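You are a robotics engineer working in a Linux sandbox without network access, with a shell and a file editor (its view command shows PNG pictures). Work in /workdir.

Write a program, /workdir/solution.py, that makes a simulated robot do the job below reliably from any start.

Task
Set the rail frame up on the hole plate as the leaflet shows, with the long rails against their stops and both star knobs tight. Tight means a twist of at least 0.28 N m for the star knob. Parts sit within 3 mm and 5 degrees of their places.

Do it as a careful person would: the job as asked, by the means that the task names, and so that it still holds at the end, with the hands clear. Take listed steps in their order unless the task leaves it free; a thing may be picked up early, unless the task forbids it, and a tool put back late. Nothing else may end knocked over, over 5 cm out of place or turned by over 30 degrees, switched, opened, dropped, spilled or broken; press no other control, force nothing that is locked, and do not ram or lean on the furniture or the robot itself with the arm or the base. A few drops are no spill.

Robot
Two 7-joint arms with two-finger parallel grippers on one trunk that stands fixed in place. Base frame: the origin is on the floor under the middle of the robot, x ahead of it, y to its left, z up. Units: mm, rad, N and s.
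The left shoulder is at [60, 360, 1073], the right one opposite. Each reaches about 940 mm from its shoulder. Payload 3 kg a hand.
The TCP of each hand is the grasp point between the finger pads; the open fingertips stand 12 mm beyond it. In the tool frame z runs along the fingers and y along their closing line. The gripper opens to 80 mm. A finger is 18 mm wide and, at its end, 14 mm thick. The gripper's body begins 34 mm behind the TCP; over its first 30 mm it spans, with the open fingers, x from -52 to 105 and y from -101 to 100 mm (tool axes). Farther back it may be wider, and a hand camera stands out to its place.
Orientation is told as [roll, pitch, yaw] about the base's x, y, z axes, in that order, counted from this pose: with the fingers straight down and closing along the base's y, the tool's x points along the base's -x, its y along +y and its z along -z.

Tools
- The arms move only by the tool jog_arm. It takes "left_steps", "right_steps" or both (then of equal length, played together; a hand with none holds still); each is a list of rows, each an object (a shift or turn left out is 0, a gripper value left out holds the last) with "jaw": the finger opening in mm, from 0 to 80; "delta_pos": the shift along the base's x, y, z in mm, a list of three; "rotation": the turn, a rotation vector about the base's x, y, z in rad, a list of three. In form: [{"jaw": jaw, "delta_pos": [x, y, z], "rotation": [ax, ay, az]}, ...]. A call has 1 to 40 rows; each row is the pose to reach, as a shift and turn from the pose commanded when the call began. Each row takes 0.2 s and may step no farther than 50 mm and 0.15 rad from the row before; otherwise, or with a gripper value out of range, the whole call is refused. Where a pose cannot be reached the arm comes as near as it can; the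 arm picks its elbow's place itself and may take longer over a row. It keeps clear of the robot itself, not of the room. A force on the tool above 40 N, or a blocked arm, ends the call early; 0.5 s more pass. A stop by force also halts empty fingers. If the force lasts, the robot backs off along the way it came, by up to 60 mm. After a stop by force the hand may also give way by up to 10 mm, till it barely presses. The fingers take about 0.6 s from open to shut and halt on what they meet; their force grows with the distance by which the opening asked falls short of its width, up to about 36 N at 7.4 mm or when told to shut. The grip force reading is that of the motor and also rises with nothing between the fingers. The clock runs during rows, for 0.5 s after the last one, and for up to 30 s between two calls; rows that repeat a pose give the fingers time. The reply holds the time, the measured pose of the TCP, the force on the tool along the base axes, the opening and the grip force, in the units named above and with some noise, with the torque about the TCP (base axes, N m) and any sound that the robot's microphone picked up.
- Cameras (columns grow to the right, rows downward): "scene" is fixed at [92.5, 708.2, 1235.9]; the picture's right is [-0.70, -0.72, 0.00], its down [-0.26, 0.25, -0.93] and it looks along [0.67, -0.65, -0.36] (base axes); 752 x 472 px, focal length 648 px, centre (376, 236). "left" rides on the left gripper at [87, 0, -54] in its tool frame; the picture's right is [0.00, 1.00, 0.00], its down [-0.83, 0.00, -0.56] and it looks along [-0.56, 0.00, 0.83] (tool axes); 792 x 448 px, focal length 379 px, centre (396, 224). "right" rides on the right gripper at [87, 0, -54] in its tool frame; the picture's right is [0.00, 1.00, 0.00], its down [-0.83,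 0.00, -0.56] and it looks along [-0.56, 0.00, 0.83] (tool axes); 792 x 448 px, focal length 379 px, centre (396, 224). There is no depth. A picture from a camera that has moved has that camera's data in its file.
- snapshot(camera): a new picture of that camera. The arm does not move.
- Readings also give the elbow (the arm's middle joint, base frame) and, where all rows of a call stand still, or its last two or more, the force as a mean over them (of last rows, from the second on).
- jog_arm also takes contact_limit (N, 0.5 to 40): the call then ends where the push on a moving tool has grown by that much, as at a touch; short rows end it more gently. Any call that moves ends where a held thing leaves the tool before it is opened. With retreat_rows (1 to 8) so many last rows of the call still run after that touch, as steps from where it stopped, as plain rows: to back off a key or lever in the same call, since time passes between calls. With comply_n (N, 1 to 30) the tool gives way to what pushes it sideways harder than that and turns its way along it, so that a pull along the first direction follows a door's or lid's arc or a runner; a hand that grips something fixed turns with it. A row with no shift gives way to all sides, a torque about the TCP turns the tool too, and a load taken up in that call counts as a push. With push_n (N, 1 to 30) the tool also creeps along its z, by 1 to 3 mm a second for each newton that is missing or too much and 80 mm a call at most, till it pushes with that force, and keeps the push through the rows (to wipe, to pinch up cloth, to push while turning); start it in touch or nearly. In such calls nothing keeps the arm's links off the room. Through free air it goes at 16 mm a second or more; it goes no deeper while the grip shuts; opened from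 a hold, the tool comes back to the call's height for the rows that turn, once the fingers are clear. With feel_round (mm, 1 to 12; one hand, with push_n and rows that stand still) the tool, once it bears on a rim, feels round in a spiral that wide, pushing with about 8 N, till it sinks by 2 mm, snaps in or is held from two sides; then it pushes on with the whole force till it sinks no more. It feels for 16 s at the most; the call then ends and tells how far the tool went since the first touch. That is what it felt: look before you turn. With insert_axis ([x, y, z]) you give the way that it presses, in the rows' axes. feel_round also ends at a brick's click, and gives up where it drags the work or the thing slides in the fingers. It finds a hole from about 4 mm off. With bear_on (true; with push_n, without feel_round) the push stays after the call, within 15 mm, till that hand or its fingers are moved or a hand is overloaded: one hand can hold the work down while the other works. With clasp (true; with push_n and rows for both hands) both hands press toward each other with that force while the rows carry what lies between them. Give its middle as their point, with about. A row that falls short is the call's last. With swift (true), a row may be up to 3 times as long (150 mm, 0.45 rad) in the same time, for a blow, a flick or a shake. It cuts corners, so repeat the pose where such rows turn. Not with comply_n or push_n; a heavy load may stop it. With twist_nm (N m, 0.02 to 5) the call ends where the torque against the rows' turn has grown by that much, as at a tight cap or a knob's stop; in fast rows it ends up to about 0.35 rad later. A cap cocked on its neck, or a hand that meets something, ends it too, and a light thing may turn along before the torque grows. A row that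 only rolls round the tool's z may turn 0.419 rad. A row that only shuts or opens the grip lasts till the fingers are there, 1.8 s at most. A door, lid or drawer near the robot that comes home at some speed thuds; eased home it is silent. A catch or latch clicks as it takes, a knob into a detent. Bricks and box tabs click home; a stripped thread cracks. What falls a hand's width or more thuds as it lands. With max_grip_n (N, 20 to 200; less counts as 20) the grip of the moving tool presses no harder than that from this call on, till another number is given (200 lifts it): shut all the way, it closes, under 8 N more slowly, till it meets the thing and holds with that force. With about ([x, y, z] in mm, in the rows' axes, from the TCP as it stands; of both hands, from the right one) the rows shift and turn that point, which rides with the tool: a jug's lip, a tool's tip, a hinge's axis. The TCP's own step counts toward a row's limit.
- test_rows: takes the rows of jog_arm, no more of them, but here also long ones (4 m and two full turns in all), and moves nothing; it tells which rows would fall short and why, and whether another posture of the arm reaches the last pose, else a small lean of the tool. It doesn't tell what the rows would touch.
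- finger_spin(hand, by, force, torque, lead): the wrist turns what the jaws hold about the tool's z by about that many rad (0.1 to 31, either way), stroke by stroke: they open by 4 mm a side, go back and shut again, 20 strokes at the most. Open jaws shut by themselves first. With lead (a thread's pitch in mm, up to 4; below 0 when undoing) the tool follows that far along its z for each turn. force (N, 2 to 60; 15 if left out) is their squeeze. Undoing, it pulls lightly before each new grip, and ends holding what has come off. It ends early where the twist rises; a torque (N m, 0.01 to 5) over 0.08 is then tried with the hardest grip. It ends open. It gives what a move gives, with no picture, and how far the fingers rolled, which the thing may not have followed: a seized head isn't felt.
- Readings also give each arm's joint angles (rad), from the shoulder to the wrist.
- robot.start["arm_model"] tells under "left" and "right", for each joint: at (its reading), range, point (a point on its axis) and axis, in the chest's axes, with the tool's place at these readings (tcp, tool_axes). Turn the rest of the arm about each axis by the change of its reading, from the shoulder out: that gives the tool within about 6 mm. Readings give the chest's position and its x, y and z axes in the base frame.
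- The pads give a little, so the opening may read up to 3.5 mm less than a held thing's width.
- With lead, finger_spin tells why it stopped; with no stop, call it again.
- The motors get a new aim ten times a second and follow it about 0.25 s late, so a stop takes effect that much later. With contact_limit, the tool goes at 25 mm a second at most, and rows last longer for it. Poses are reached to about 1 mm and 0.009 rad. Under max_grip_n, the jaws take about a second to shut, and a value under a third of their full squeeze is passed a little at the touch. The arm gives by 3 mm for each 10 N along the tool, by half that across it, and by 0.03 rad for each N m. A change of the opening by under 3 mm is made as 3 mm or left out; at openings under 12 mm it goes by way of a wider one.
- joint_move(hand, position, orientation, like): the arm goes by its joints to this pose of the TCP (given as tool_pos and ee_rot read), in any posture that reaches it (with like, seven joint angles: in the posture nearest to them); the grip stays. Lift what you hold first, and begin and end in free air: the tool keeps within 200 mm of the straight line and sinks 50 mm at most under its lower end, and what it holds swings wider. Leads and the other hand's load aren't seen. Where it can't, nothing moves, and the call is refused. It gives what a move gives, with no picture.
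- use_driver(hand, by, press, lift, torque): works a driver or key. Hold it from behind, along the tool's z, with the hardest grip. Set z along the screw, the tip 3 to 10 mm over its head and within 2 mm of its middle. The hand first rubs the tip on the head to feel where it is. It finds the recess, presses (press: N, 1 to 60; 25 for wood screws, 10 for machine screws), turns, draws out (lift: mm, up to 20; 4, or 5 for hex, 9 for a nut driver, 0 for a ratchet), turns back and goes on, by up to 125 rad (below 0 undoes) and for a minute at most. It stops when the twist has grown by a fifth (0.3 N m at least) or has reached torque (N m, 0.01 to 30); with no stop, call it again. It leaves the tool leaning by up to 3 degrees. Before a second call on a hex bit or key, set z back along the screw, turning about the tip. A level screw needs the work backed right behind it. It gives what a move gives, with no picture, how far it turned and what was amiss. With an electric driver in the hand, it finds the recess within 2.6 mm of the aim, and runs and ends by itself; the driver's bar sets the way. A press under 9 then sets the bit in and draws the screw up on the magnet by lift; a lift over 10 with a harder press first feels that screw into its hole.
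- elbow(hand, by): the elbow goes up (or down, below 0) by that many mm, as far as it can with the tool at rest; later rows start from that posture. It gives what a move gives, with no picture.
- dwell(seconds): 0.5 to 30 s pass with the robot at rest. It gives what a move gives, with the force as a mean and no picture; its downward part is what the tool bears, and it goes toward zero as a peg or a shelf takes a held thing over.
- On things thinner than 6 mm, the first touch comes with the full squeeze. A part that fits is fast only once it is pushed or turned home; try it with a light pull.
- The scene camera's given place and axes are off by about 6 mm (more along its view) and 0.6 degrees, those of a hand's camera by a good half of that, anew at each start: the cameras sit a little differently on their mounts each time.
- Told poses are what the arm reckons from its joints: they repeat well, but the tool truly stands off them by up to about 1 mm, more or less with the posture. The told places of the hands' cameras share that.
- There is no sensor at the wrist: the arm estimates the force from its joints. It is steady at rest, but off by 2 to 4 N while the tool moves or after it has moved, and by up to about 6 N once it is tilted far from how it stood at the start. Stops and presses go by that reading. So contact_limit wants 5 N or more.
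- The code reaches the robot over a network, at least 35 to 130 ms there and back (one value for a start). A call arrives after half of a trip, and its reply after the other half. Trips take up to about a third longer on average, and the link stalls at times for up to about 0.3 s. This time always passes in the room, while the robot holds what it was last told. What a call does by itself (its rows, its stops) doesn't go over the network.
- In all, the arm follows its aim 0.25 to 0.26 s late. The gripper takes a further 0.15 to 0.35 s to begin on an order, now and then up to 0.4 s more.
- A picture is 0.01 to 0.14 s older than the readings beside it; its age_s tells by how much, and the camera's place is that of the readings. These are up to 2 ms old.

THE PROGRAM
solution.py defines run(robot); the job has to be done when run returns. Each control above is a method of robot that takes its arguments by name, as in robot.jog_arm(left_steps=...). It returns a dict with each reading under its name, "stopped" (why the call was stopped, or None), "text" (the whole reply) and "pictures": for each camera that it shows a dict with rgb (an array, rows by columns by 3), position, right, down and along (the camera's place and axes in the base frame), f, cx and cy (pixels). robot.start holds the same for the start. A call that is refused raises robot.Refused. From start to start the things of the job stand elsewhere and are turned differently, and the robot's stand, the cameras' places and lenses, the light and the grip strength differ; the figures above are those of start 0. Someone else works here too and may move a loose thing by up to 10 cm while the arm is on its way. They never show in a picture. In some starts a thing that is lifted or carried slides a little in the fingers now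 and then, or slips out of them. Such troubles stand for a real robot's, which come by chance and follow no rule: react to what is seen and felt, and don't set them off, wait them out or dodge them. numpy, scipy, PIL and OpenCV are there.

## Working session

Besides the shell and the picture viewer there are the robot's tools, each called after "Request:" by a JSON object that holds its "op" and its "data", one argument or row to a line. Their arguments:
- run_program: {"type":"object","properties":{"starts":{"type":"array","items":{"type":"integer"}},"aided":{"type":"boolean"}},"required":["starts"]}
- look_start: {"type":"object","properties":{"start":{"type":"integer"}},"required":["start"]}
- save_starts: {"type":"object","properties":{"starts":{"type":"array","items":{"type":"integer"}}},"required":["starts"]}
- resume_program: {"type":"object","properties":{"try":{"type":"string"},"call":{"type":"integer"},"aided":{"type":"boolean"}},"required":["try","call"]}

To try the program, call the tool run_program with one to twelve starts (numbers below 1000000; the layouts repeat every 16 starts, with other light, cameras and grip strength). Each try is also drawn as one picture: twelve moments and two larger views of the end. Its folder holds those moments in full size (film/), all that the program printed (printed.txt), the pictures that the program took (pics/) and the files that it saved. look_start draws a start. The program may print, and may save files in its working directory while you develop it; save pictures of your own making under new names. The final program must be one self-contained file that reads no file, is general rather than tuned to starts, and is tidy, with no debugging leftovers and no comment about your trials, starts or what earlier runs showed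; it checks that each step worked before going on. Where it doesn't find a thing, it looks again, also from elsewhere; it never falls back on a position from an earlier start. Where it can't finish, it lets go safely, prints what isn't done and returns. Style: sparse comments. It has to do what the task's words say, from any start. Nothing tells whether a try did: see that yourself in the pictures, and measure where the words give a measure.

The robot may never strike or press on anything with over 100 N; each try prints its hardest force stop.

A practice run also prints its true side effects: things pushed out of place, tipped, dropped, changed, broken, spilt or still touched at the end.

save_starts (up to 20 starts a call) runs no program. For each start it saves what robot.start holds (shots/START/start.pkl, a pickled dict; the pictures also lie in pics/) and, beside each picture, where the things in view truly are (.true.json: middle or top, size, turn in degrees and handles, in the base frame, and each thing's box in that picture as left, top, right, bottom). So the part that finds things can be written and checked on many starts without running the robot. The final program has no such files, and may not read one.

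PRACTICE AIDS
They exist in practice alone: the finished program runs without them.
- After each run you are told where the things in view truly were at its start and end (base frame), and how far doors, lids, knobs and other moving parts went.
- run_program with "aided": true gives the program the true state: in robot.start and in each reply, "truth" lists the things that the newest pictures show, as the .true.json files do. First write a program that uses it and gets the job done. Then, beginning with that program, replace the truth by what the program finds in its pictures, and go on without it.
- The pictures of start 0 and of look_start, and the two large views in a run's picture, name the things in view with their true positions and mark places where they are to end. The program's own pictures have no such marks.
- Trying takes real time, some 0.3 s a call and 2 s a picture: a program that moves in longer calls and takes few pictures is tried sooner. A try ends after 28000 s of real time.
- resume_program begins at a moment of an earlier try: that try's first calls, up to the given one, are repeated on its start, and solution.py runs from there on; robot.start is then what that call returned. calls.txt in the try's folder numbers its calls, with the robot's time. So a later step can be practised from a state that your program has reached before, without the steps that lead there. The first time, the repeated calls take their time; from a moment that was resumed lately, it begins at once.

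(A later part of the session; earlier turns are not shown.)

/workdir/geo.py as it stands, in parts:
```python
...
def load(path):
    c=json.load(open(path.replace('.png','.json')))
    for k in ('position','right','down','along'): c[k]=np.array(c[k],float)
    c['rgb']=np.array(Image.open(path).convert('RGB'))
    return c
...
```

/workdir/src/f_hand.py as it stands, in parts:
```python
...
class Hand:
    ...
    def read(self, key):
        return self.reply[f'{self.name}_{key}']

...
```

```bash
cd /workdir && cat src/x_debug.py src/y_t.py ev.sh dev.py t_plan3.py t_case.py t_slips.py
```

```text
import os, pickle, time
np.set_printoptions(precision=2, suppress=True, linewidth=200)
LOG = open('log.txt', 'w')
COUNT = [0]


def note(*things):
    print(*things, file=LOG, flush=True)


def log_call(hand, control, arguments):
    r = hand.reply
    rows = arguments.get(hand.name + '_steps', [])
    opts = {k: v for k, v in arguments.items() if not k.endswith('_steps') and k != 'hand'}
    note('  %.1f' % r['clock'], hand.name[0], control[:3], len(rows), opts or '', hand.tool[:3, 3], 'F', hand.read('wrist_force'),
         'jaw', hand.read('opening'), hand.read('grip_force'), r['stopped'] or '', r.get('sound') or '')
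    if control != 'jog_arm' or r['stopped'] or 'feel_round' in opts or any(w in r['text'] for w in ('short', 'thud', 'click', 'heard')):
        note('     TEXT', ' | '.join(l for l in r['text'].split('\n') if not l.startswith(('left_', 'right_', 'chest', 'clock', 'truth')))[:600])


def log_truth(reply):
    for t in reply.get('truth') or []:
        if isinstance(t, dict) and 'centre' in t:
            note('   TRUTH', t['name'], np.array(t['centre']) - [780, -20, 768], t.get('yaw'), t.get('size'))


def overlay(picture, shape, T, tag):
    im = cv2.resize((255 * (picture.raw['rgb'] / 255) ** 0.7).astype(np.uint8), None, fx=1.5, fy=1.5, interpolation=cv2.INTER_CUBIC)
    for u in (picture.project(seen_edges(picture, shape, T)[0]) + 0.5) * 1.5 - 0.5:
        cv2.circle(im, (int(round(u[0] * 16)), int(round(u[1] * 16))), 10, (255, 0, 255), -1, cv2.LINE_AA, 4)
    COUNT[0] += 1
    name = 'o%03d_%s_%s' % (COUNT[0], tag, shape.name.split()[0])
    cv2.imwrite(name + '.jpg', im[..., ::-1])
    pickle.dump(dict(raw=picture.raw, jaw=picture.jaw, camera=picture.camera, tool=picture.tool, T=T, shape=shape.name), open(name + '.pkl', 'wb'))
    note('    ', name)


def save_state(job, name):
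    state = dict(hands={h.name: (h.plate, h.mount, h.bias) for h in (job.left, job.right)}, leaflet=job.leaflet,
                 parts=[(p.pose, p.place) for p in job.parts])
    pickle.dump(state, open('state_%s.pkl' % name, 'wb'))
    note('STATE', name, job.robot.dwell(seconds=0.5)['clock'])


def load_state(job, path):
    state = pickle.load(open(path, 'rb'))
    for h in (job.left, job.right):
        h.plate, h.mount, h.bias = state['hands'][h.name]
    job.leaflet = state['leaflet']
    for p, (T, place) in zip(job.parts, state['parts']):
        p.pose, p.place = T, (T if place is True else None if place is False else place)




DROP = [None]
_travel = Hand.travel
def travel(self, T, jaw=None):
    if self.part and DROP[0] is not None:
        share, DROP[0] = DROP[0], None
        a, b = self.unwound(self.tool), self.unwound(T)
        x = a + share * (b - a)
        _travel(self, pose([x[0], x[1], CRUISE], turn(z=x[3]) @ turn(x[4], x[5]) @ FINGERS_DOWN))
        part, self.part = self.part, None
        note('DROP', part.shape.name, self.tool[:3, 3])
        self.set_jaw(self.width + 8)
        self.robot.dwell(seconds=3)
        part.lose(self.tool)
        for t in self.robot.snapshot(camera='scene').get('truth') or []:
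            if t['name'].split()[-1] == part.shape.name.split()[-1] and (t['tilt'] or t['name'][:4] not in 'stop'):
                note('   TRUTH', t['name'], np.array(t['centre']) - [780, -20, 768], t['yaw'], 'tilt', t['tilt'])
        raise Setback('DROP ' + part.shape.name)
    return _travel(self, T, jaw)
Hand.travel = travel


def trial(job, name, share, step, *arguments):
    DROP[0] = share
    note('STEP', name)
    t0 = max(job.right.reply['clock'], job.left.reply['clock'])
    try:
        job.persist(step, *arguments)
        print(name, 'OK', round(max(job.right.reply['clock'], job.left.reply['clock']) - t0))
    except Trouble as e:
        print(name, 'FAILED', e)
        job.parts = [p for p in job.parts if p.lost is None]
        job.stand_down()
    save_state(job, name.replace(' ', ''))


def aside(job, shape, place):
    part = job.loose(shape)
    hand, put = job.fetch(part, place)
    hand.travel(raised(put, 40))
    job.put_aside(hand)


def run(robot):
    job = Job(robot)
    rng = np.random.default_rng(int(robot.start['pictures']['scene']['rgb'].sum()))
    steps = job.steps()
    pins = rng.choice([1, 2, 3, 4, 5, 6], 1)
    chosen = ['stop pin %d' % n for n in pins] + ['earth post', rng.choice(['left', 'right']) + ' short rail', rng.choice(['left', 'right']) + rng.choice([' washer', ' clamp bar']), rng.choice(['left', 'right']) + ' star knob']
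    if rng.random() < 0.3: chosen.append(rng.choice(['far', 'near']) + ' long rail')
    for name, *step in steps:
        share = (rng.random() * (0.15 if rng.random() < 0.5 else 0.9)) if name in chosen else None
        DROP[0] = share
        note('STEP', name, round(max(job.right.reply['clock'], job.left.reply['clock'])))
        try:
            job.persist(*step)
        except Trouble as e:
            print(name, 'FAILED', e)
            note('FAILED', e)
            job.parts = [p for p in job.parts if p.lost is None]
            job.stand_down()
        except ValueError as e:
            print(name, 'ValueError', e)
        except IndexError as e:
            print(name, 'IndexError', e)
        save_state(job, '%02d' % [s[0] for s in steps].index(name))
    job.stand_down()
#!/bin/bash
# ev.sh run from to [width]
sed -n "/^STEP $2/,/^STEP $3/p" runs/$1/log.txt | grep -v '^     o\|^STATE\|^plate offset' | sed "s/TEXT .* joints allow a turn about the tool's z of: \[[^]]*\]//; s/stopped in row \([0-9]*\) ([a-z]* hand): the force on the tool changed.*/TOUCH\1/; s/{'contact_limit': \([0-9.]*\)}/c\1/; s/  */ /g" | grep -v '^ | TOUCH' | cut -c1-${4:-150}
import glob,json,sys,time,re
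import numpy as np, cv2
from PIL import Image
import geo
for _f in sorted(glob.glob('/workdir/src/[a-w]_*.py')): exec(compile(open(_f).read(),_f,'exec'))
np.set_printoptions(precision=2,suppress=True,linewidth=160)
def cals(run):
    out={}
    for l in open(run+'/printed.txt'):
        m=re.match(r'CAL (\w+) (\[.*?\]) (\[.*?\]) (\S+) (\S+)',l)
        if m: out[m[1]]=(np.array(eval(m[2])),pose(eval(m[3]),turn(z=float(m[4]))))
    return out
def draw(pic,items,scale=2,gam=0.7):
    im=(255*(pic.raw['rgb']/255)**gam).astype(np.uint8)
    im=cv2.resize(im,None,fx=scale,fy=scale,interpolation=cv2.INTER_CUBIC)
    for shape,T,*rest in items:
        p,n,s,_=seen_edges(pic,shape,T)
        for u in (pic.project(p)+0.5)*scale-0.5:
            cv2.circle(im,(int(round(u[0]*16)),int(round(u[1]*16))),12,(255,0,255),-1,cv2.LINE_AA,4)
        if rest:
            u=pic.project(apply(T,[0,0,shape.height]))*scale
            cv2.putText(im,rest[0],(int(u[0])-20,int(u[1])),0,0.5,(255,255,0),1,cv2.LINE_AA)
    return im
def grid(ims,cols,out):
    h=max(i.shape[0] for i in ims);w=max(i.shape[1] for i in ims)
    M=np.zeros((h*((len(ims)+cols-1)//cols),w*cols,3),np.uint8)
    for k,i in enumerate(ims): M[k//cols*h:k//cols*h+i.shape[0],k%cols*w:k%cols*w+i.shape[1]]=i
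    Image.fromarray(M).save(out)
import pickle
SHAPES={s.name:s for s in (PIN,POST,WASHER,KNOB,SHORT_RAIL,LONG_RAIL,BAR)}
def note(*a): pass
def overlay(*a): pass
def loadpic(f):
    d=pickle.load(open(f,'rb'));p=Picture(d['raw'],d['jaw']);p.camera=d['camera'];p.eye=p.camera[:3,3];p.tool=d['tool']
    return p,SHAPES[d['shape']],d['T']
from dev import *
from t_det2 import truth
class Rb: start={}
SH={'stop pin':PIN,'earth post':POST,'star knob':KNOB,'long frame rail':LONG_RAIL,'short frame rail':SHORT_RAIL,'clamp bar':BAR,'thrust washer':WASHER}
def mk(st):
    job=Job(Rb)
    for h in (job.left,job.right): h.plate=pose([780,-20,768])
    out={}
    for t in truth(st):
        if t['name'] in SH: out[tuple(t['centre'])]=Part(SH[t['name']],pose([t['centre'][0]-780,t['centre'][1]+20,t['foot_top_z'][0]-768],turn(z=np.radians(t['yaw']))))
    job.parts=list(out.values())
    pegs=[p for p in job.parts if p.shape is PIN]
    c=np.mean([p.pose[:3,3] for p in pegs],0); R=pegs[0].pose[:3,:3]@turn(z=np.pi/2)
    job.parts.append(Part(RACK,pose([*(c+25*R[:,0]*np.sign(R[0,0]))[:2],TABLE],R)))
    return job
if __name__=='__main__':
  for st in range(16):
    job=mk(st);out=[];t0=time.time()
    todo=[(PIN,pose([*xy,-20]),0) for xy in PIN_HOLES]+[(POST,pose([0,-175,-20]),0)]+[(SHORT_RAIL,s,0) for s in STUDS]+[(LONG_RAIL,rail_at(75.9,8,0.067),1),(LONG_RAIL,rail_at(-68.1,147.5),0)]+[(BAR,raised(s,30),0) for s in STUDS]+[(WASHER,raised(s,42),0) for s in STUDS]+[(KNOB,raised(s,63),0) for s in STUDS]
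    for shape,place,axis in todo:
        if not [p for p in job.parts if p.shape is shape and p.place is None]: out.append('no '+shape.name); continue
        part=job.loose(shape,axis)
        grips=[g for g in GRIPS[shape] if g.square and (shape is not KNOB or g.tool[2,2]<-0.999)]
        if not job.plan(part,part.pose,place,grips):
            sp=[s for s in job.free_spots(part) if job.plan(part,part.pose,s,GRIPS[shape]) and job.plan(part,s,place,grips)]
            if sp:
                g=job.plan(part,part.pose,sp[0],GRIPS[shape])[1]
                out.append('%s relay%s %s'%(shape.name.split()[0],'' if g.square else '(rolled)',sp[0][:2,3].astype(int)))
            else: out.append('%s NUDGE'%shape.name)
        part.pose=part.place=rail_at(67.5,162.5) if axis else place
    print(st,round(time.time()-t0),out,flush=True)
from dev import *
def block(run,step):
    L=open('runs/'+run+'/log.txt').read().split('\n')
    a=[i for i,l in enumerate(L) if l.startswith('STEP '+step)][0]
    b=([i for i,l in enumerate(L) if l.startswith('STEP') and i>a]+[len(L)])[0]
    return L[a:b]
def crop(f,at=None,w=330,h=240,show=True):
    p,shape,T=loadpic(f)
    im=draw(p,[(shape,T)] if show else [],1.5)
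    u=(p.project(apply(T,shape.height/2*UP) if at is None else np.array(at,float))*1.5).astype(int)
    x=int(np.clip(u[0]-w//2,0,im.shape[1]-w));y=int(np.clip(u[1]-h//2,0,im.shape[0]-h))
    return im[y:y+h,x:x+w].copy()
if __name__=='__main__':
  ims=[]
  for run,step,at in [('208','earth',(86,218,-4)),('210','earth',None),('212','earth',None),('214','earth',None),('215','earth',None),('218','earth',None),('223','earth',(73,222,-5)),('221','earth',None),('214','left short',(-60,-351,0)),('219','left short',None),('208','left star',None),('209','left star',(48,135,17)),('210','left star',(-26,372,0)),('219','right star',(-109,232,-11)),('221','right star',(154,247,-11)),('214','left washer',None),('208','right washer',None),('214','right washer',None),('217','far long',None),('219','near long',None)]:
    run='019_start'+run;B=block(run,step)
    fs=[l.strip() for l in B if l.strip().endswith(('examine_earth','examine_short','examine_star','examine_washer','examine_long'))]
    fs=['runs/%s/%s.pkl'%(run,f) for f in fs]
    if at is None: f=fs[1]
    else:
        def d(f):
            p,s,T=loadpic(f);return np.linalg.norm(p.project(np.array(at,float))-p.centre)
        f=min(fs[:24],key=d)
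    im=crop(f,at);cv2.putText(im,run[-3:]+' '+step,(3,14),0,0.5,(255,255,0),1);ims.append(im)
  grid(ims,5,'tmp/s.png')
import sys,re,glob
import numpy as np
for d in sorted(glob.glob('runs/01[3789]_*')+glob.glob('runs/02*')):
    L=open(d+'/log.txt').read().split('\n')
    for i,l in enumerate(L):
        if l.startswith('SETBACK') and 'slipped' in l:
            J=[m for m in L[:i] if ' jog ' in m]
            k=len(J)-1
            while k>0 and not (' jog 2 ' in J[k] and float(re.search(r'jaw \S+ (\S+)',J[k])[1])>15 and float(re.search(r'jaw \S+ (\S+)',J[k-1])[1])<5): k-=1
            P=lambda m:np.array(re.search(r'\[([^\]]*)\] F',m)[1].split(),float)
            ex=[m for m in L[i:i+60] if m.startswith('examine')]
            g=re.search(r'-> (\[.*?\]) axis (\[.*?\]) ([\d.]+)',ex[0]) if ex else None
            print(d[5:8],d[-3:],l[12:22],'from',P(J[k]).round(),'moved',(P(J[-1])-P(J[k])).round(),'calls',len(J)-1-k,(np.array(g[1][1:-1].split(),float).round(),g[2]) if g else '')
```

```bash
cd /workdir && python t_slips.py; ls runs | tail -50 | tr '\n' ' '; nproc; free -g | head -2
```

```text
013 193 stop pin s from [ 46. 314.  26.] moved [ 0.  0. 27.] calls 1 
013 196 stop pin s from [ 26. 269.  26.] moved [ 0. -0. 27.] calls 1 
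013 198 stop pin s from [ 51. 292.  26.] moved [ 1. -0. 28.] calls 1 
013 198 washer sli from [ -72. -352.   -9.] moved [ 14.  54. 144.] calls 2 
013 202 star knob  from [ 42. 447.   2.] moved [-20. -41. 133.] calls 2 
013 205 earth post from [-100.  -25.   38.] moved [  8. -12.  97.] calls 2 
013 207 short rail from [ -14. -313.    1.] moved [  2. 238. 102.] calls 2 
017 193 stop pin s from [ 45. 314.  25.] moved [ 1. -0. 28.] calls 1 (array([-49., 253., -22.]), '[ 0. -0.  1.]')
017 204 earth post from [ 71. 290.  36.] moved [-0. -0. 26.] calls 1 (array([ 71., 290., -23.]), '[0. 0. 1.]')
017 204 earth post from [-101.  -26.   38.] moved [ 0.  0. 27.] calls 1 (array([-100.,  -26.,  -21.]), '[0. 0. 1.]')
018 204 stop pin s from [-100.  -26.   28.] moved [  1. -20. 106.] calls 2 (array([-109.,  -24.,   10.]), '[-0.41  0.91  0.02]')
019 210 stop pin s from [-100.  -25.   28.] moved [ 10.  -5. 107.] calls 2 (array([-94., -28.,  14.]), '[ 0.87 -0.48 -0.02]')
019 210 star knob  from [-38. 411.   0.] moved [ -1.  -0. 131.] calls 2 (array([-29., 386.,  -4.]), '[ 0.18 -0.85  0.49]')
019 214 earth post from [ 63. 247.  14.] moved [-133. -228.  171.] calls 3 (array([ -68., -319.,   20.]), '[-0.07 -0.07  0.99]')
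019 214 washer sli from [ -84. -384.   -3.] moved [ 14.  79. 139.] calls 2 (array([ -94., -226.,  -27.]), '[ 0. -0.  1.]')
019 217 stop pin s from [-72. 292.  26.] moved [-0.  0. 27.] calls 1 (array([-72., 292., -22.]), '[ 0. -0.  1.]')
019 217 long rail  from [-186. -169.    0.] moved [ 15.   1. 135.] calls 2 (array([-227., -170.,  -18.]), '[0.14 0.01 0.99]')
019 217 washer sli from [ -64. -445.   -8.] moved [ -1.   1. 136.] calls 2 (array([ -54., -427.,  -21.]), '[0.11 0.1  0.99]')
019 218 stop pin s from [-44.   4.  17.] moved [ 0.  0. 27.] calls 1 (array([-71.,  30.,  13.]), '[ 1.    0.02 -0.02]')
019 223 stop pin s from [-39. 300.  47.] moved [ -5. -32.  89.] calls 2 (array([-38., 296.,  -1.]), '[ 0. -0.  1.]')
019 223 earth post from [ 62. 244.  13.] moved [  0.   1. 122.] calls 2 (array([ 75., 228.,  52.]), '[-0.08  0.01 -1.  ]')
019 223 long rail  from [-209.  157.    1.] moved [ -0.   0. 128.] calls 2 (array([-212.,  157.,  -28.]), '[ 0. -0.  1.]')
019 223 long rail  from [-213.  166.    1.] moved [  3.  -3. 134.] calls 2 (array([-202.,  157.,  -28.]), '[ 0.01 -0.01  1.  ]')
002_start1 003_start3 004_start3 006_start3 007_start3 008_start100 008_start101 008_start102 008_start104 008_start107 008_start109 008_start111 008_start114 009_start3 010_start3 011_start3 012_start3 013_start193 013_start196 013_start197 013_start198 013_start199 013_start200 013_start202 013_start203 013_start204 013_start205 013_start206 013_start207 014_start200 015_start200 016_start200 017_start193 017_start196 017_start204 018_start204 019_start208 019_start209 019_start210 019_start212 019_start213 019_start214 019_start215 019_start217 019_start218 019_start219 019_start221 019_start223 2
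               total        used        free      shared  buff/cache   available
Mem:               3           0           3           0           0           3
```

```bash
cd /workdir && timeout 500 python t_case.py
```

```text
(no output)
```

View /workdir/tmp/s.png

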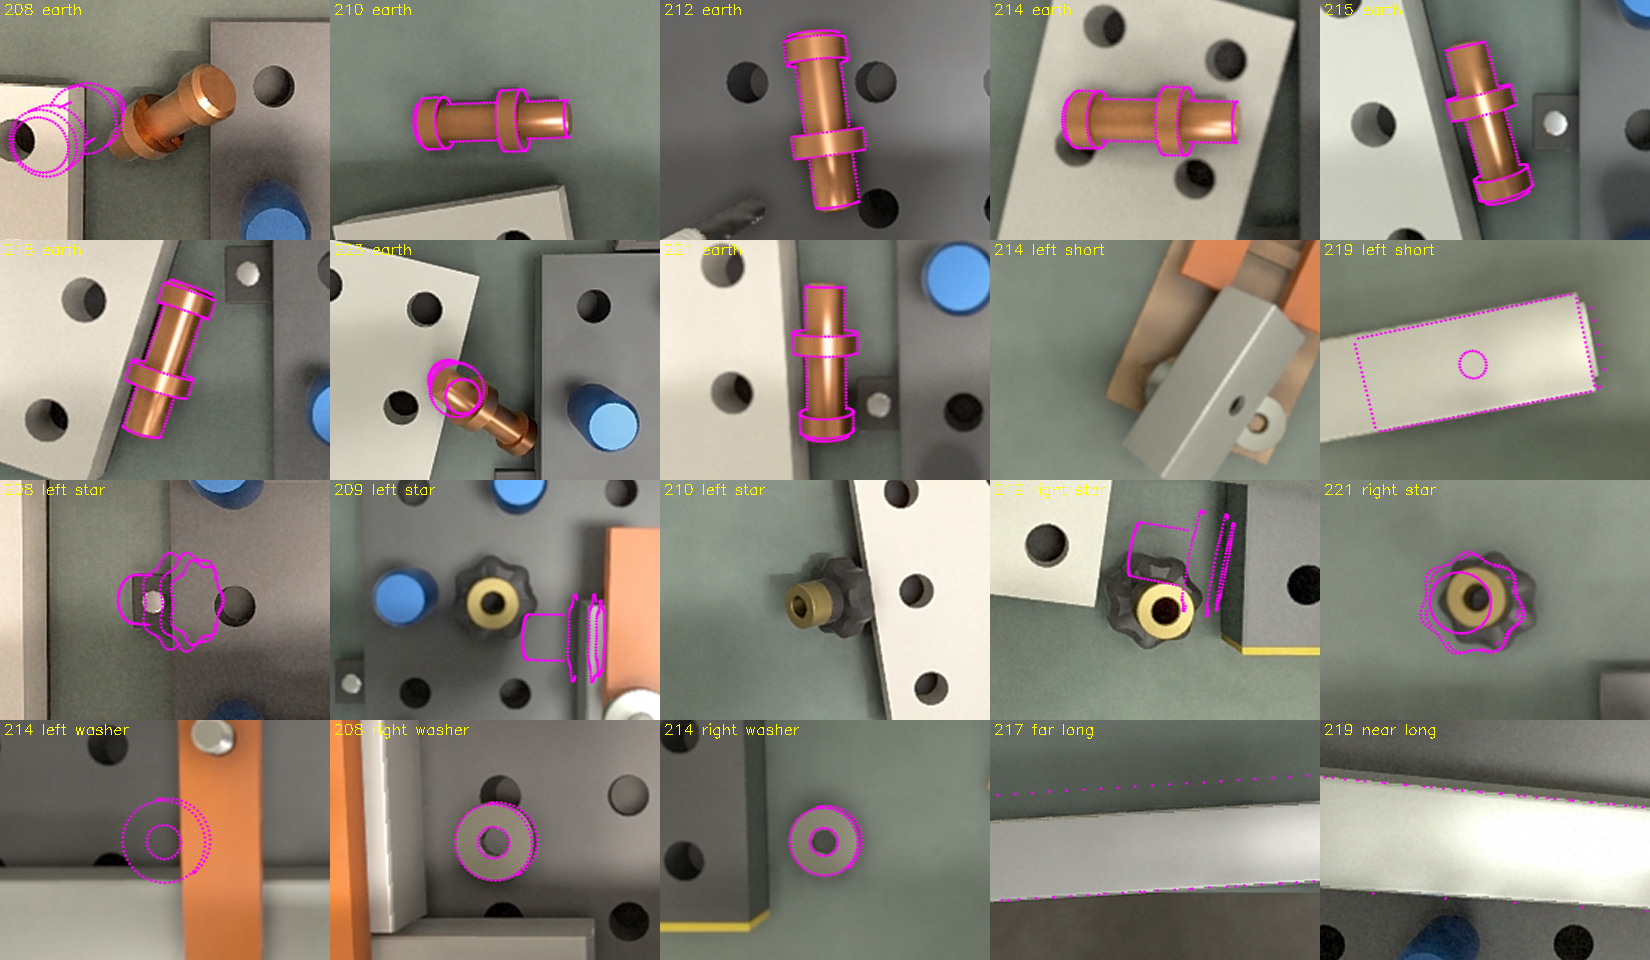

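```bash
cd /workdir && for s in 221 219 210; do echo == $s; grep -n -m1 -B14 -A6 'did not get where' runs/019_start$s/log.txt | grep -v '^[0-9]*-     o\|refind' | cut -c1-330; done
```

```text
== 221
1028-examine star knob [-259.11 -268.89   35.04] -> [-258.95 -267.12   32.75] axis [-0.67  0.62  0.42] 0.23 [np.True_, np.True_, np.True_] False
1032-  1875.3 r jog 5  [-310.96 -311.54  135.5 ] F [-1.9, 1.6, -0.3] jaw 79.8 0.0  
1033-  1877.1 r jog 5  [-311.49 -190.87  134.85] F [-2.4, 0.5, -1.6] jaw 79.8 0.0  
1034-examine star knob [-269.62 -261.94    8.44] -> [-274.61 -258.42   -4.44] axis [-0.67  0.61  0.42] 0.22 [np.True_, np.True_, np.True_] False
1038-  1880.3 r jog 13  [ -86.74 -369.51  169.98] F [-1.6, 2.4, -0.6] jaw 79.8 0.1  
1039-     TEXT right hand out of reach, approached as far as the arm can: row 8 (row 8: joint 1, 6 at its end (1 is at the shoulder); short by 19.0 mm and 0.0 rad) | right joints allow a turn about the tool's z of: [2.618, -2.967]
1040-  1881.1 r jog 6  [ -80.55 -374.52  169.28] F [-2.6, 1.3, -0.3] jaw 79.8 0.1  
1041-     TEXT right hand out of reach, approached as far as the arm can: row 1 (row 1: joint 1, 6 at its end (1 is at the shoulder); short by 12.0 mm and 0.017 rad) | right joints allow a turn about the tool's z of: [2.793, -2.967]
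1042:SETBACK the right hand did not get where it was sent
1043-  1882.7 r jog 40  [ -95.76 -382.7   175.98] F [-1.5, 2.5, -0.8] jaw 79.8 0.0  
1044-     TEXT right hand out of reach, approached as far as the arm can: row 4 (row 4: joint 5, 6 at its end (1 is at the shoulder); short by 2.0 mm and 0.052 rad) | right joints allow a turn about the tool's z of: [2.094, -3.665]
1045-  1883.7 r jog 40  [ -97.46 -383.    175.78] F [-2.1, 2.1, -1.5] jaw 79.8 0.0  
1046-     TEXT right hand out of reach, approached as far as the arm can: row 2 (row 2: joint 5, 6 at its end (1 is at the shoulder); short by 7.0 mm and 0.14 rad) | right joints allow a turn about the tool's z of: [1.92, -3.665]
1047-SETBACK the right hand did not get where it was sent
1048-  1884.7 r jog 40  [ -99.16 -383.5   175.88] F [-1.3, 3.3, -0.8] jaw 79.8 0.1  
== 219
1891-  2092.6 l jog 6  [ 62.81 -13.88 135.3 ] F [1.8, 0.0, 1.5] jaw 79.9 0.1  
1892-  2094.7 l jog 5  [ 80.59  98.74 135.  ] F [0.9, -0.6, 0.0] jaw 79.9 0.0  
1893-examine short rail [95.47 37.86 -6.14] -> [ 94.82  30.87 -17.58] axis [ 1.   -0.   -0.02] 0.45 [np.True_, np.False_, np.True_] True
1897-  2103.7 l jog 40  [-247.84  427.34  240.13] F [1.4, -1.4, -1.5] jaw 79.9 0.0  
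1898-  2106.1 l jog 9  [-310.17  489.21  259.93] F [1.1, -1.7, -1.0] jaw 79.9 0.1  
1899-  2114.7 r jog 40  [  17.65 -146.21  154.84] F [2.4, -1.6, 0.1] jaw 79.7 0.0  
1900-  2117.0 r jog 9  [ 81.15 -81.3  134.64] F [1.4, 0.4, 0.4] jaw 79.7 0.1  
1901-  2118.2 r jog 5  [ 79.58 -59.47 135.17] F [1.9, 0.6, 0.2] jaw 79.7 0.2  
1902-     TEXT right hand out of reach, approached as far as the arm can: row 2 (row 2: joint 1 at its end (1 is at the shoulder); short by 37.0 mm and 0.0 rad) | right joints allow a turn about the tool's z of: [4.363, -1.396]
1903-  2119.0 r jog 5  [ 79.08 -58.27 134.77] F [1.9, -0.2, 0.7] jaw 79.7 0.1  
1904-     TEXT right hand out of reach, approached as far as the arm can: row 1 (row 1: joint 1 at its end (1 is at the shoulder); short by 15.0 mm and 0.0 rad) | right joints allow a turn about the tool's z of: [4.363, -1.396]
1905:SETBACK the right hand did not get where it was sent
1906-FAILED it failed six times
1907-  2127.6 r jog 40  [-247.81 -420.68  239.87] F [1.5, 0.6, -1.5] jaw 79.7 0.0  
1908-  2130.0 r jog 9  [-310.51 -490.79  259.57] F [1.6, 0.1, -0.1] jaw 79.7 0.0  
1909-STATE 08 2131.1
1910-STEP right short rail 2130
1911-  2139.6 r jog 40  [  55.29 -281.28  153.27] F [0.6, -0.7, -0.3] jaw 50.6 0.0  
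== 210
1440-FAILED the star knob was not found
1441-  2438.5 r jog 40  [-326.16 -339.37  137.15] F [0.1, -1.3, 0.4] jaw 79.8 0.2  
1442-     TEXT right hand out of reach, approached as far as the arm can: row 3 (row 3: joint 3, 7 at its end (1 is at the shoulder); short by 6.0 mm and 0.122 rad) | right joints allow a turn about the tool's z of: [6.283, 0.0]
1443-  2439.5 r jog 40  [-326.06 -342.57  135.85] F [0.8, -1.3, -0.3] jaw 79.8 0.1  
1444-     TEXT right hand out of reach, approached as far as the arm can: row 2 (row 2: joint 3, 7 at its end (1 is at the shoulder); short by 6.0 mm and 0.105 rad) | right joints allow a turn about the tool's z of: [5.76, 0.0]
1445-STATE 18 2440.7
1446-STEP right star knob 2440
1447-  2441.9 r jog 40  [-326.47 -344.97  134.15] F [-0.2, -1.3, 0.3] jaw 79.8 0.0  
1448-     TEXT right hand out of reach, approached as far as the arm can: row 2 (row 2: joint 3, 7 at its end (1 is at the shoulder); short by 6.0 mm and 0.122 rad) | right joints allow a turn about the tool's z of: [5.76, 0.0]
1449-  2443.0 r jog 40  [-326.07 -346.27  133.25] F [0.3, -0.6, 0.8] jaw 79.8 0.0  
1450-     TEXT right hand out of reach, approached as far as the arm can: row 2 (row 2: joint 3, 7 at its end (1 is at the shoulder); short by 6.0 mm and 0.122 rad) | right joints allow a turn about the tool's z of: [5.585, 0.0]
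1451:SETBACK the right hand did not get where it was sent
1452-  2444.1 r jog 40  [-326.38 -348.07  132.25] F [0.1, -1.0, 1.6] jaw 79.8 0.1  
1453-     TEXT right hand out of reach, approached as far as the arm can: row 2 (row 2: joint 3, 7 at its end (1 is at the shoulder); short by 6.0 mm and 0.122 rad) | right joints allow a turn about the tool's z of: [5.585, 0.0]
1454-  2454.4 r jog 40  [-311.77 -475.8   246.85] F [1.7, 0.8, 0.9] jaw 79.8 0.1  
1455-  2456.3 r jog 6  [-310.31 -490.61  260.55] F [1.7, -1.0, 0.3] jaw 79.8 0.1  
1456-  2465.1 l jog 40  [ 61.79 429.02 140.05] F [-0.5, -0.5, 2.6] jaw 52.8 0.2  
1457-  2467.1 l jog 7  [ 75.4  426.33  41.05] F [1.1, 1.2, 2.2] jaw 52.8 0.0  
```

```bash
cd /workdir && grep -n 'spot\|STEP\|DROP\|TRUTH\|SETBACK\|FAILED' runs/019_start212/log.txt | cut -c1-140 | sed -n '1,90p'
```

```text
1:STEP finding the parts 0
15:spot short rail [  63.29 -238.37  -27.99] 0.93
16:spot clamp bar [  29.91 -449.28  -18.1 ] 0.96
17:spot clamp bar [  54.36 -399.93  -18.11] 0.77
18:spot washer [ -66.66 -340.03  -17.99] 0.59
19:spot washer [ -90.64 -389.54  -18.  ] 0.47
21:spot long rail [-168.38 -162.58  -27.82] 0.81
22:spot short rail [ -79.66 -227.6   -28.02] 0.89
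35:spot stop pin [ 27.94 268.12 -22.08] 0.89
36:spot stop pin [-18.39 286.8  -22.12] 0.87
37:spot stop pin [ 74.22 249.32 -22.08] 0.83
38:spot stop pin [  0.21 333.08 -22.05] 0.74
39:spot stop pin [ 46.6  314.32 -22.02] 0.72
40:spot stop pin [ 92.89 295.49 -22.1 ] 0.7
41:spot earth post [120.51 230.61 -22.02] 0.67
42:spot star knob [ 14.82 424.71 -28.1 ] 0.57
43:spot pin rack [ 60.41 282.   -28.07] 0.61
45:spot long rail [-188.49  216.95  -28.01] 0.88
46:spot star knob [-98.8  363.21 -28.11] 0.61
49:STEP stop pin 1 86
57:DROP stop pin [ -2.93 265.43 134.91]
59:SETBACK DROP stop pin
93:STEP stop pin 2 132
113:STEP stop pin 3 157
133:STEP stop pin 4 182
153:STEP stop pin 5 204
173:STEP stop pin 6 227
214:STEP earth post 294
225:DROP earth post [-54.8   27.47 134.93]
227:   TRUTH earth post [36. 41. 13.] -77.0 tilt 93
228:SETBACK DROP earth post
237:SETBACK there is no way to grip the fallen earth post
246:SETBACK there is no way to grip the fallen earth post
255:SETBACK there is no way to grip the fallen earth post
264:SETBACK there is no way to grip the fallen earth post
273:SETBACK there is no way to grip the fallen earth post
274:FAILED it failed six times
278:STEP left short rail 392
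314:STEP right short rail 444
323:DROP short rail [  40.5  -238.74  134.66]
326:   TRUTH short frame rail [ 0. 75. 15.] 0.0 tilt 0
327:   TRUTH long frame rail [-169. -163.  -13.] -90.0 tilt 0
328:   TRUTH short frame rail [  76. -235.  -13.] 13.0 tilt 0
329:SETBACK DROP short rail
369:STEP far long rail 504
455:SETBACK the long rail does not go into its place
456:FAILED there is no room to set the long rail down
465:STEP near long rail 575
487:STEP long rails against their stops 613
507:STEP left clamp bar 660
517:spot washer [  53.78 -426.81  -18.05] 0.88
524:SETBACK there is no way to grip the clamp bar
533:spot clamp bar [ 184.99 -489.55  -18.14] 0.81
534:SETBACK there is no way to grip the clamp bar
545:SETBACK there is no way to grip the clamp bar
555:SETBACK there is no way to grip the clamp bar
566:SETBACK there is no way to grip the clamp bar
577:SETBACK there is no way to grip the clamp bar
578:FAILED it failed six times
582:STEP right clamp bar 718
583:SETBACK there is no way to grip the clamp bar
594:SETBACK there is no way to grip the clamp bar
604:SETBACK there is no way to grip the clamp bar
614:SETBACK there is no way to grip the clamp bar
624:SETBACK there is no way to grip the clamp bar
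634:SETBACK there is no way to grip the clamp bar
635:FAILED it failed six times
639:STEP left washer 769
684:STEP right washer 824
706:SETBACK the washer does not sit on its place
739:SETBACK the washer does not sit on its place
778:SETBACK the washer does not sit on its place
807:SETBACK the washer does not sit on its place
836:SETBACK the washer does not sit on its place
865:SETBACK the washer does not sit on its place
866:FAILED it failed six times
870:STEP long rails still against their stops 1042
876:STEP left star knob 1054
924:STEP right star knob 1282
1036:SETBACK the star knob could not be taken
1147:SETBACK the star knob could not be taken
1258:SETBACK the star knob could not be taken
1369:SETBACK the star knob could not be taken
1480:SETBACK the star knob could not be taken
1591:SETBACK the star knob could not be taken
1592:FAILED it failed six times
1596:STEP the last check 2318
```

```bash
cd /workdir && cat > t_moved.py <<'E'
import sys,re,glob
import numpy as np
for d in sorted(sum([glob.glob('runs/%s_*'%b) for b in sys.argv[1:]],[])):
    L=open(d+'/log.txt').read().split('\n'); step='';dropped=False;out=[]
    for i,l in enumerate(L):
        if l.startswith('STEP'): step=l[5:];dropped=False;first=True
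        if 'DROP' in l or 'slipped' in l or 'SETBACK' in l: dropped=True
        if l.startswith('refind') and not dropped and first:
            first=False
            a,b=[np.array(x.split(),float) for x in re.findall(r'\[([^\]]*)\]',l)]
            if 'False' in l or np.linalg.norm(b)>4:
                nxt=[m for m in L[i:i+70] if m.startswith(('examine','spot'))][:3]
                out.append('   %s: was %s -> %s'%(step,(a-b).round(),[re.sub(r' +',' ',re.sub(r'\[[^\]]*\] -> |axis.*','',m)) for m in nxt]))
    print(d[5:]);print('\n'.join(out)) if out else 0
E
python t_moved.py 013 017 019 | cut -c1-220; sed -n 507,535p runs/019_start212/log.txt | cut -c1-150; ls runs/019_start212 | grep -v '^o[0-9]' | tr '\n' ' '
```

```text
013_start193
013_start196
013_start197
   left short rail 335 303: was [ -92. -243.  -28.] -> ['spot short rail [ -82.78 -291.13 -28.07] 0.88']
013_start198
   right short rail 389 332: was [  62. -277.  -28.] -> ['spot short rail [ 70.78 -337.96 -28.08] 0.81']
013_start199
013_start200
013_start202
013_start203
013_start204
013_start205
013_start206
013_start207
   right short rail 350 295: was [  48. -265.  -28.] -> ['spot short rail [ -3.06 -308.12 -27.95] 0.78', 'spot short rail [ -3.3 -309.32 -27.81] 0.82']
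017_start193
017_start196
017_start204
019_start208
   right short rail 824: was [  51. -277.  -28.] -> ['examine short rail [ -26.26 -272.06 -28.73] ']
   far long rail 873: was [-186. -225.  -27.] -> ['examine long rail [ 68.28 -114.77 0.42] ']
019_start209
019_start210
   left short rail 585: was [ -80. -243.  -28.] -> ['examine short rail [ -63.31 -302.76 -28.68] ', 'examine short rail [ -62.95 -299.49 -28.03] ']
019_start212
   left clamp bar 660: was [  30. -449.  -18.] -> ['spot washer [ 53.78 -426.81 -18.05] 0.88', 'examine clamp bar [ 143.95 -526.93 -18.61] ', 'examine clamp bar [ 144.03 -526.73 -18.15] ']
   left washer 769: was [ -67. -340.  -18.] -> ['examine washer [ -3.42 -210.31 -29.47] ', 'examine washer [ 94.66 -389.92 -18.14] ']
   right star knob 1282: was [ 15. 425. -28.] -> ['examine star knob [ 14.75 425.01 -28. ] ', 'examine star knob [ 14.55 424.69 -28.16] ', 'examine star knob [ 14.74 424.92 -28.55] ']
019_start213
019_start214
   right short rail 2650: was [-189.  278.   43.] -> ['examine short rail [-189.05 280.9 42.18] ', 'examine short rail [-188.97 281.55 42.29] ', 'examine short rail [-188.79 270.66 42.52] ']
   left star knob 4952: was [-169.  394.  -32.] -> ['examine star knob [-168.64 395.25 -29.12] ', 'examine star knob [-162.48 383.38 -28.4 ] ']
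   right star knob 5227: was [-24. 421. -29.] -> ['examine star knob [-23.87 421.37 -28.58] ', 'examine star knob [-23.87 421.41 -29.15] ', 'examine star knob [-23.82 421.45 -28.55] ']
019_start215
   near long rail 1581: was [-196.  235.  -27.] -> ['examine long rail [-169.39 171.42 -27.62] ']
   right star knob 2167: was [ 31. 437. -31.] -> ['examine star knob [ 31.62 435.46 -28.37] ', 'examine star knob [ 29.38 431.01 -19.28] ', 'examine star knob [ 35.04 430.36 -19.08] ']
019_start217
019_start218
019_start219
   right clamp bar 2616: was [-1. 76. 71.] -> ['examine clamp bar [-0.52 75.34 55.07] ']
019_start221
019_start223
STEP left clamp bar 660
  666.1 r jog 18  [  29.52 -449.58   40.97] F [-0.3, 0.5, 0.3] jaw 36.0 0.1  
refind clamp bar [  29.6  -449.04  -18.21] [-0.18  0.27  0.03] 0.11 False
     o053_refind_clamp
  667.9 r jog 5  [  29.31 -449.06  134.89] F [0.1, -0.9, -0.9] jaw 36.0 0.1  
  670.1 r jog 8  [   0.11 -448.98  190.49] F [-0.4, 0.3, -1.6] jaw 79.7 0.2  
refind clamp bar [  55.07 -400.95  -18.25] [ 0.91 -0.93  0.  ] 0.11 False
     o054_refind_clamp
refind washer [ -90.38 -385.4   -18.03] [ 0.53  3.52 -0.  ] 0.06 False
     o055_refind_washer
spot washer [  53.78 -426.81  -18.05] 0.88
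  672.9 r jog 6  [  89.18 -587.97  134.42] F [0.8, -0.2, 0.1] jaw 79.7 0.0  
  674.8 r jog 5  [  90.88 -466.81  135.17] F [-0.4, -0.1, 1.3] jaw 79.7 0.1  
examine clamp bar [ 143.89 -527.15  -18.07] -> [ 143.95 -526.93  -18.61] axis [ 0. -0.  1.] 0.85 [np.True_, np.True_, np.True_] False
     o056_examine_clamp
     o057_examine_clamp
     o058_examine_clamp
SETBACK there is no way to grip the clamp bar
  677.2 r jog 3  [  89.59 -527.29  190.13] F [-1.6, 0.4, 0.4] jaw 79.7 0.1  
refind washer [  54.72 -426.48  -18.03] [0.94 0.34 0.02] 0.55 True
  679.0 r jog 3  [  90.46 -586.49  134.58] F [-0.2, 0.1, 0.2] jaw 79.7 0.1  
  680.9 r jog 5  [  89.87 -466.24  135.85] F [-0.2, -1.0, 0.3] jaw 79.7 0.2  
examine clamp bar [ 144.12 -526.6   -18.13] -> [ 144.03 -526.73  -18.15] axis [ 0. -0.  1.] 0.86 [np.True_, np.True_, np.True_] False
     o059_examine_clamp
     o060_examine_clamp
     o061_examine_clamp
spot clamp bar [ 184.99 -489.55  -18.14] 0.81
SETBACK there is no way to grip the clamp bar
  683.5 r jog 3  [  89.99 -527.38  189.21] F [0.9, 1.5, -0.4] jaw 79.7 0.1  
calls.txt film film.png log.txt pics printed.txt solution.py state_00.pkl state_01.pkl state_02.pkl state_03.pkl state_04.pkl state_05.pkl state_06.pkl state_07.pkl state_08.pkl state_09.pkl state_10.pkl state_11.pkl state_12.pkl state_13.pkl state_14.pkl state_15.pkl state_16.pkl state_17.pkl state_18.pkl state_19.pkl state_20.pkl 
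```

```bash
cd /workdir && sed -n 924,950p runs/019_start212/log.txt | cut -c1-150; for s in 214 215; do ./ev.sh 019_start$s 'right star' 'the last' | head -8; done; python - <<'E'
import json,glob
f=sorted(glob.glob('shots/4/**/*.true.json',recursive=True));print(f)
seen={}
for g in f:
    d=json.load(open(g))
    for t in (d if isinstance(d,list) else d.get('things',d)):
        seen[t['name'],tuple(t.get('centre',()))]=t
for t in seen.values():
    if 'pin' not in t['name'] or 'rack' in t['name']: print({k:v for k,v in t.items() if k!='box'})
E
```

```text
STEP right star knob 1282
  1283.8 l jog 2  [  0.38  75.55 134.81] F [1.3, -2.3, 0.1] jaw 61.7 0.1  
  1288.6 l jog 20  [ 14.38 424.75  42.11] F [1.3, -2.1, 0.8] jaw 52.7 0.0  
refind star knob [ 14.85 424.77 -28.09] [-0.04 -0.3   0.08] 0.72 False
  1290.4 l jog 5  [ 14.74 424.58 135.  ] F [1.6, -2.1, -0.7] jaw 52.7 0.0  
  1292.8 l jog 9  [-14.86 424.79 190.6 ] F [2.6, -2.6, 0.2] jaw 79.7 0.1  
refind pin rack [ 60.23 282.13 -28.03] [-0.18  0.13  0.04] 0.9 True
  1297.9 l jog 3  [-16.01 364.95 134.71] F [2.9, -2.1, 0.7] jaw 79.7 0.1  
  1299.8 l jog 5  [-15.13 485.2  134.77] F [2.7, -2.6, 1.0] jaw 79.7 0.1  
examine star knob [ 14.64 425.   -28.06] -> [ 14.75 425.01 -28.  ] axis [0. 0. 1.] 0.71 [np.True_, np.True_, np.True_] False
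     o148_examine_star
     o149_examine_star
     o150_examine_star
  1307.1 l jog 14  [ 14.7  425.03  42.55] F [0.8, -1.4, 0.4] jaw 52.7 0.1  
refind star knob [ 14.71 424.62 -28.02] [-0.04 -0.38 -0.02] 0.71 False
  1308.9 l jog 5  [ 15.19 425.09 135.8 ] F [1.0, -1.6, -0.7] jaw 52.7 0.2  
  1311.5 l jog 10  [-15.51 424.7  190.3 ] F [2.2, -1.7, 0.8] jaw 79.7 0.1  
refind pin rack [ 60.23 282.14 -28.26] [-0.    0.01 -0.22] 0.9 True
  1316.1 l jog 3  [-14.81 364.87 134.45] F [1.9, -2.2, 1.0] jaw 79.7 0.1  
  1317.9 l jog 5  [-16.22 485.63 135.19] F [2.5, -2.5, 0.7] jaw 79.7 0.0  
examine star knob [ 14.65 424.97 -28.07] -> [ 14.55 424.69 -28.16] axis [0. 0. 1.] 0.7 [np.True_, np.True_, np.True_] False
     o151_examine_star
     o152_examine_star
     o153_examine_star
  1324.7 l jog 13  [ 15.19 424.16  42.98] F [1.1, -2.2, 0.1] jaw 52.7 0.0  
refind star knob [ 14.36 424.59 -28.27] [-0.19 -0.1  -0.12] 0.71 False
  1326.5 l jog 5  [ 15.16 423.87 134.92] F [0.9, -2.4, -0.5] jaw 52.7 0.1  
STEP right star knob 5227
 5229.3 l jog 2 [ -0.15 75.52 134.4 ] F [0.1, -1.4, 0.3] jaw 61.6 0.1 
 5233.8 l jog 19 [-24.19 420.83 41.7 ] F [0.4, -0.3, 0.0] jaw 52.6 0.1 
refind star knob [-24.72 421.2 -28.81] [-0.29 -0.19 0.34] 0.66 False
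 5235.5 l jog 5 [-24.66 421.37 135.36] F [0.8, -0.6, 0.6] jaw 52.6 0.0 
 5238.1 l jog 10 [-54.26 421.58 189.66] F [0.1, -1.3, -1.7] jaw 79.6 0.1 
refind pin rack [ 20.69 274.55 -27.18] [-0.14 0.56 0.1 ] 0.85 True
 5240.2 l jog 3 [-53.89 361.28 134.9 ] F [-0.4, -1.2, -0.5] jaw 79.6 0.0 
STEP right star knob 2167
 2169.6 l jog 2 [ 0.34 75.35 135.43] F [2.1, 1.5, 0.6] jaw 62.5 0.0 
 2174.1 l jog 19 [ 30.78 437.13 38.63] F [1.9, 1.9, 1.4] jaw 52.5 0.0 
refind star knob [ 29.79 434.96 -30.21] [-1.4 -2.17 0.88] 0.34 False
 2175.9 l jog 5 [ 30.78 436.61 135.87] F [0.9, 1.4, 0.6] jaw 52.5 0.1 
 2178.1 l jog 8 [ 0.98 436.92 189.57] F [2.5, 0.9, -0.8] jaw 80.0 0.0 
refind earth post [ 31.92 246.77 -12.98] [ 0.01 -0.12 -0.01] 0.42 True
 2180.1 l jog 3 [ 1.74 375.3 134.99] F [1.6, 2.3, 2.7] jaw 80.0 0.0 
['shots/4/pics/000_left.true.json', 'shots/4/pics/000_right.true.json', 'shots/4/pics/000_scene.true.json']
{'name': 'earth post', 'centre': [900.0, 210.0, 778.0], 'size': [26.0, 26.0, 64.0], 'yaw': -112.0, 'tilt': 0, 'foot_top_z': [746.0, 810.0]}
{'name': 'long frame rail', 'centre': [591.0, 196.0, 755.0], 'size': [324.0, 40.0, 30.0], 'yaw': -83.0, 'tilt': 0, 'foot_top_z': [740.0, 770.0]}
{'name': 'short frame rail', 'centre': [700.0, -248.0, 755.0], 'size': [93.0, 40.0, 30.0], 'yaw': 0.0, 'tilt': 0, 'foot_top_z': [740.0, 770.0]}
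{'name': 'clamp bar', 'centre': [834.0, -421.0, 756.0], 'size': [160.0, 25.0, 12.0], 'yaw': -26.0, 'tilt': 0, 'foot_top_z': [750.0, 762.0]}
{'name': 'thrust washer', 'centre': [713.0, -361.0, 754.0], 'size': [30.0, 30.0, 8.0], 'yaw': -116.0, 'tilt': 0, 'foot_top_z': [750.0, 758.0]}
{'name': 'long frame rail', 'centre': [611.0, -183.0, 755.0], 'size': [324.0, 40.0, 30.0], 'yaw': -90.0, 'tilt': 0, 'foot_top_z': [740.0, 770.0]}
{'name': 'short frame rail', 'centre': [843.0, -259.0, 755.0], 'size': [93.0, 40.0, 30.0], 'yaw': 23.0, 'tilt': 0, 'foot_top_z': [740.0, 770.0]}
{'name': 'clamp bar', 'centre': [810.0, -470.0, 756.0], 'size': [160.0, 25.0, 12.0], 'yaw': -26.0, 'tilt': 0, 'foot_top_z': [750.0, 762.0]}
{'name': 'thrust washer', 'centre': [689.0, -410.0, 754.0], 'size': [30.0, 30.0, 8.0], 'yaw': -116.0, 'tilt': 0, 'foot_top_z': [750.0, 758.0]}
{'name': 'star knob', 'centre': [681.0, 343.0, 757.0], 'size': [42.0, 41.0, 35.0], 'yaw': -112.0, 'tilt': 0, 'foot_top_z': [740.0, 775.0]}
```

View /workdir/runs/019_start212/film.png

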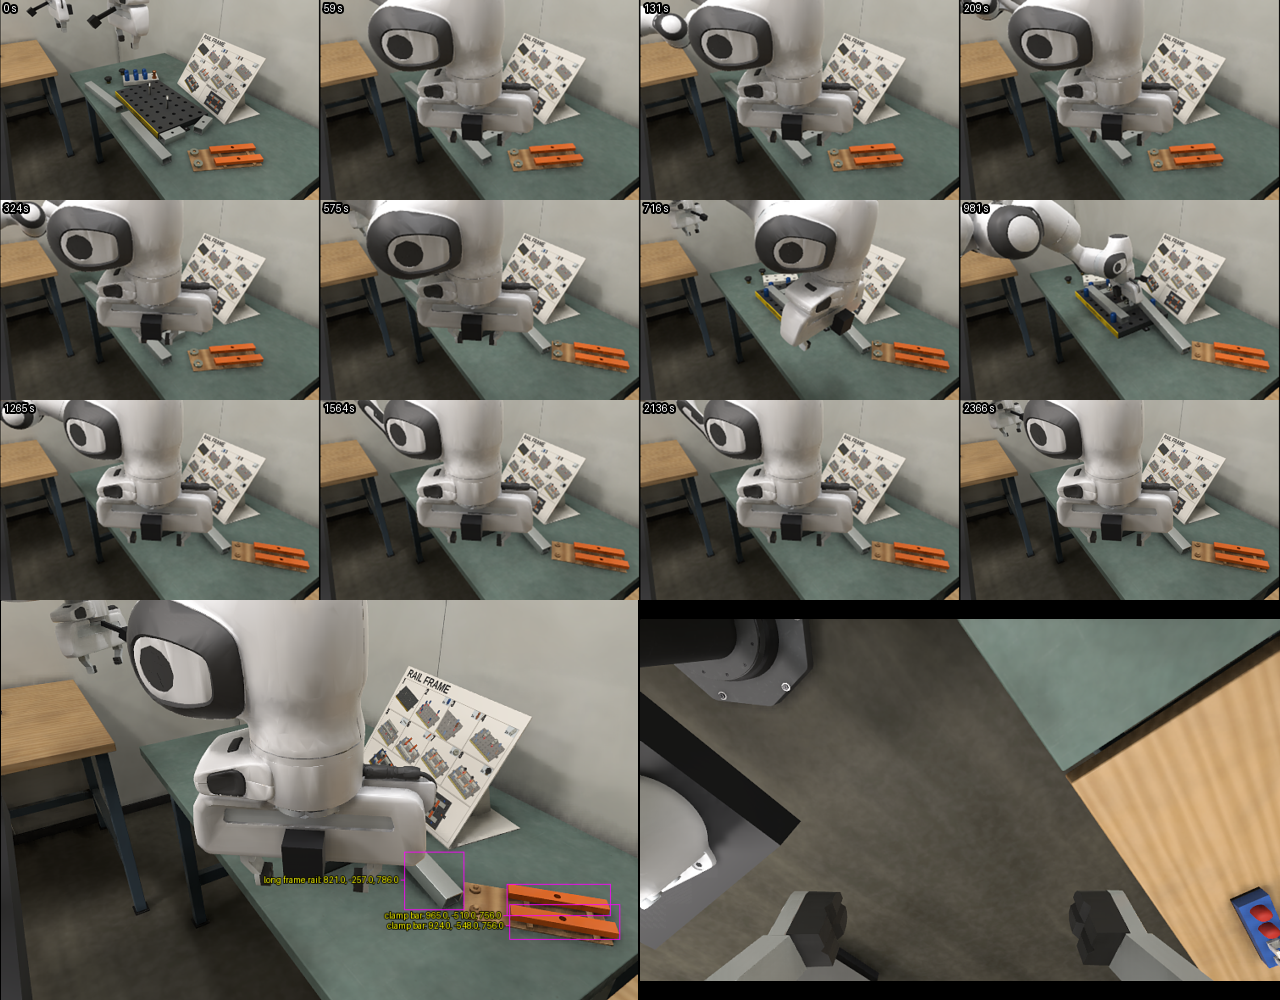

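```bash
cd /workdir && ls runs/019_start212/pics | head -40 | tr '\n' ' '; ls runs/019_start212/pics | wc -l; python - <<'E'
import pickle,glob,numpy as np
np.set_printoptions(precision=0,suppress=True)
for f in sorted(glob.glob('runs/01[39]_*/state_00.pkl')):
    s=pickle.load(open(f,'rb'));L=s['leaflet']
    print(f[14:17],int(f[14:17])%16,len(L),L[0] if len(L) else '',L[-28] if len(L) else '', s['hands']['left'][0][:3,3], len(s['parts']), sum(p[0] is None for p in s['parts']))
E
```

```text
000_left.json 000_left.png 000_right.json 000_right.png 000_scene.json 000_scene.png 003_right.json 003_right.png 006_right.json 006_right.png 008_right.json 008_right.png 011_right.json 011_right.png 013_right.json 013_right.png 016_right.json 016_right.png 018_right.json 018_right.png 022_right.json 022_right.png 024_right.json 024_right.png 027_right.json 027_right.png 030_right.json 030_right.png 036_left.json 036_left.png 038_left.json 038_left.png 041_left.json 041_left.png 043_left.json 043_left.png 046_left.json 046_left.png 048_left.json 048_left.png 854
193 1 1064 [ 151. -259.  -28.] [191. 183. -28.] [779. -21. 767.] 18 1
196 4 1008 [ 153. -280.  -28.] [217. 136. -28.] [781. -21. 767.] 18 1
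197 5 1008 [ 178. -247.  -28.] [197. 173. -28.] [780. -18. 767.] 18 1
198 6 1008 [ 243. -240.  -28.] [224. 180. -28.] [780. -21. 767.] 18 1
199 7 1036 [ 186. -100.  -28.] [177. 332. -28.] [780. -21. 767.] 18 1
200 8 1008 [ 235. -179.  -28.] [169. 235. -28.] [779. -21. 767.] 18 1
202 10 1036 [ 160. -138.  -28.] [240. 286. -28.] [780. -20. 766.] 18 1
203 11 1008 [ 178. -157.  -28.] [200. 263. -28.] [780. -21. 766.] 18 1
204 12 1008 [ 209. -131.  -28.] [126. 281. -28.] [780. -21. 767.] 18 1
205 13 1092 [ 183. -288.  -28.] [246. 164. -28.] [780. -21. 766.] 18 1
206 14 1008 [ 244. -259.  -28.] [238. 161. -28.] [780. -20. 767.] 18 1
207 15 1008 [ 154. -264.  -28.] [147. 156. -28.] [780. -20. 766.] 18 1
208 0 1008 [ 154. -320.  -28.] [152. 100. -28.] [780. -20. 768.] 18 0
209 1 1064 [ 152. -259.  -28.] [192. 183. -28.] [781. -20. 767.] 18 0
210 2 1008 [ 124. -233.  -28.] [213. 177. -28.] [781. -21. 767.] 18 0
212 4 1008 [ 153. -279.  -28.] [216. 137. -28.] [781. -20. 767.] 18 0
213 5 1008 [ 178. -247.  -28.] [196. 173. -28.] [781. -20. 766.] 18 0
214 6 1008 [ 242. -240.  -28.] [224. 180. -28.] [780. -21. 767.] 18 0
215 7 1064 [ 187. -114.  -28.] [178. 330. -28.] [780. -21. 767.] 18 0
217 9 1008 [ 178. -201.  -28.] [162. 219. -28.] [780. -20. 766.] 18 0
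218 10 1036 [ 161. -138.  -28.] [241. 286. -28.] [779. -20. 767.] 18 0
219 11 1008 [ 179. -158.  -28.] [199. 262. -28.] [780. -20. 767.] 18 0
221 13 1092 [ 182. -288.  -28.] [244. 164. -28.] [780. -22. 767.] 18 0
223 15 1036 [ 156. -240.  -28.] [144. 191. -28.] [780. -20. 768.] 18 0
```

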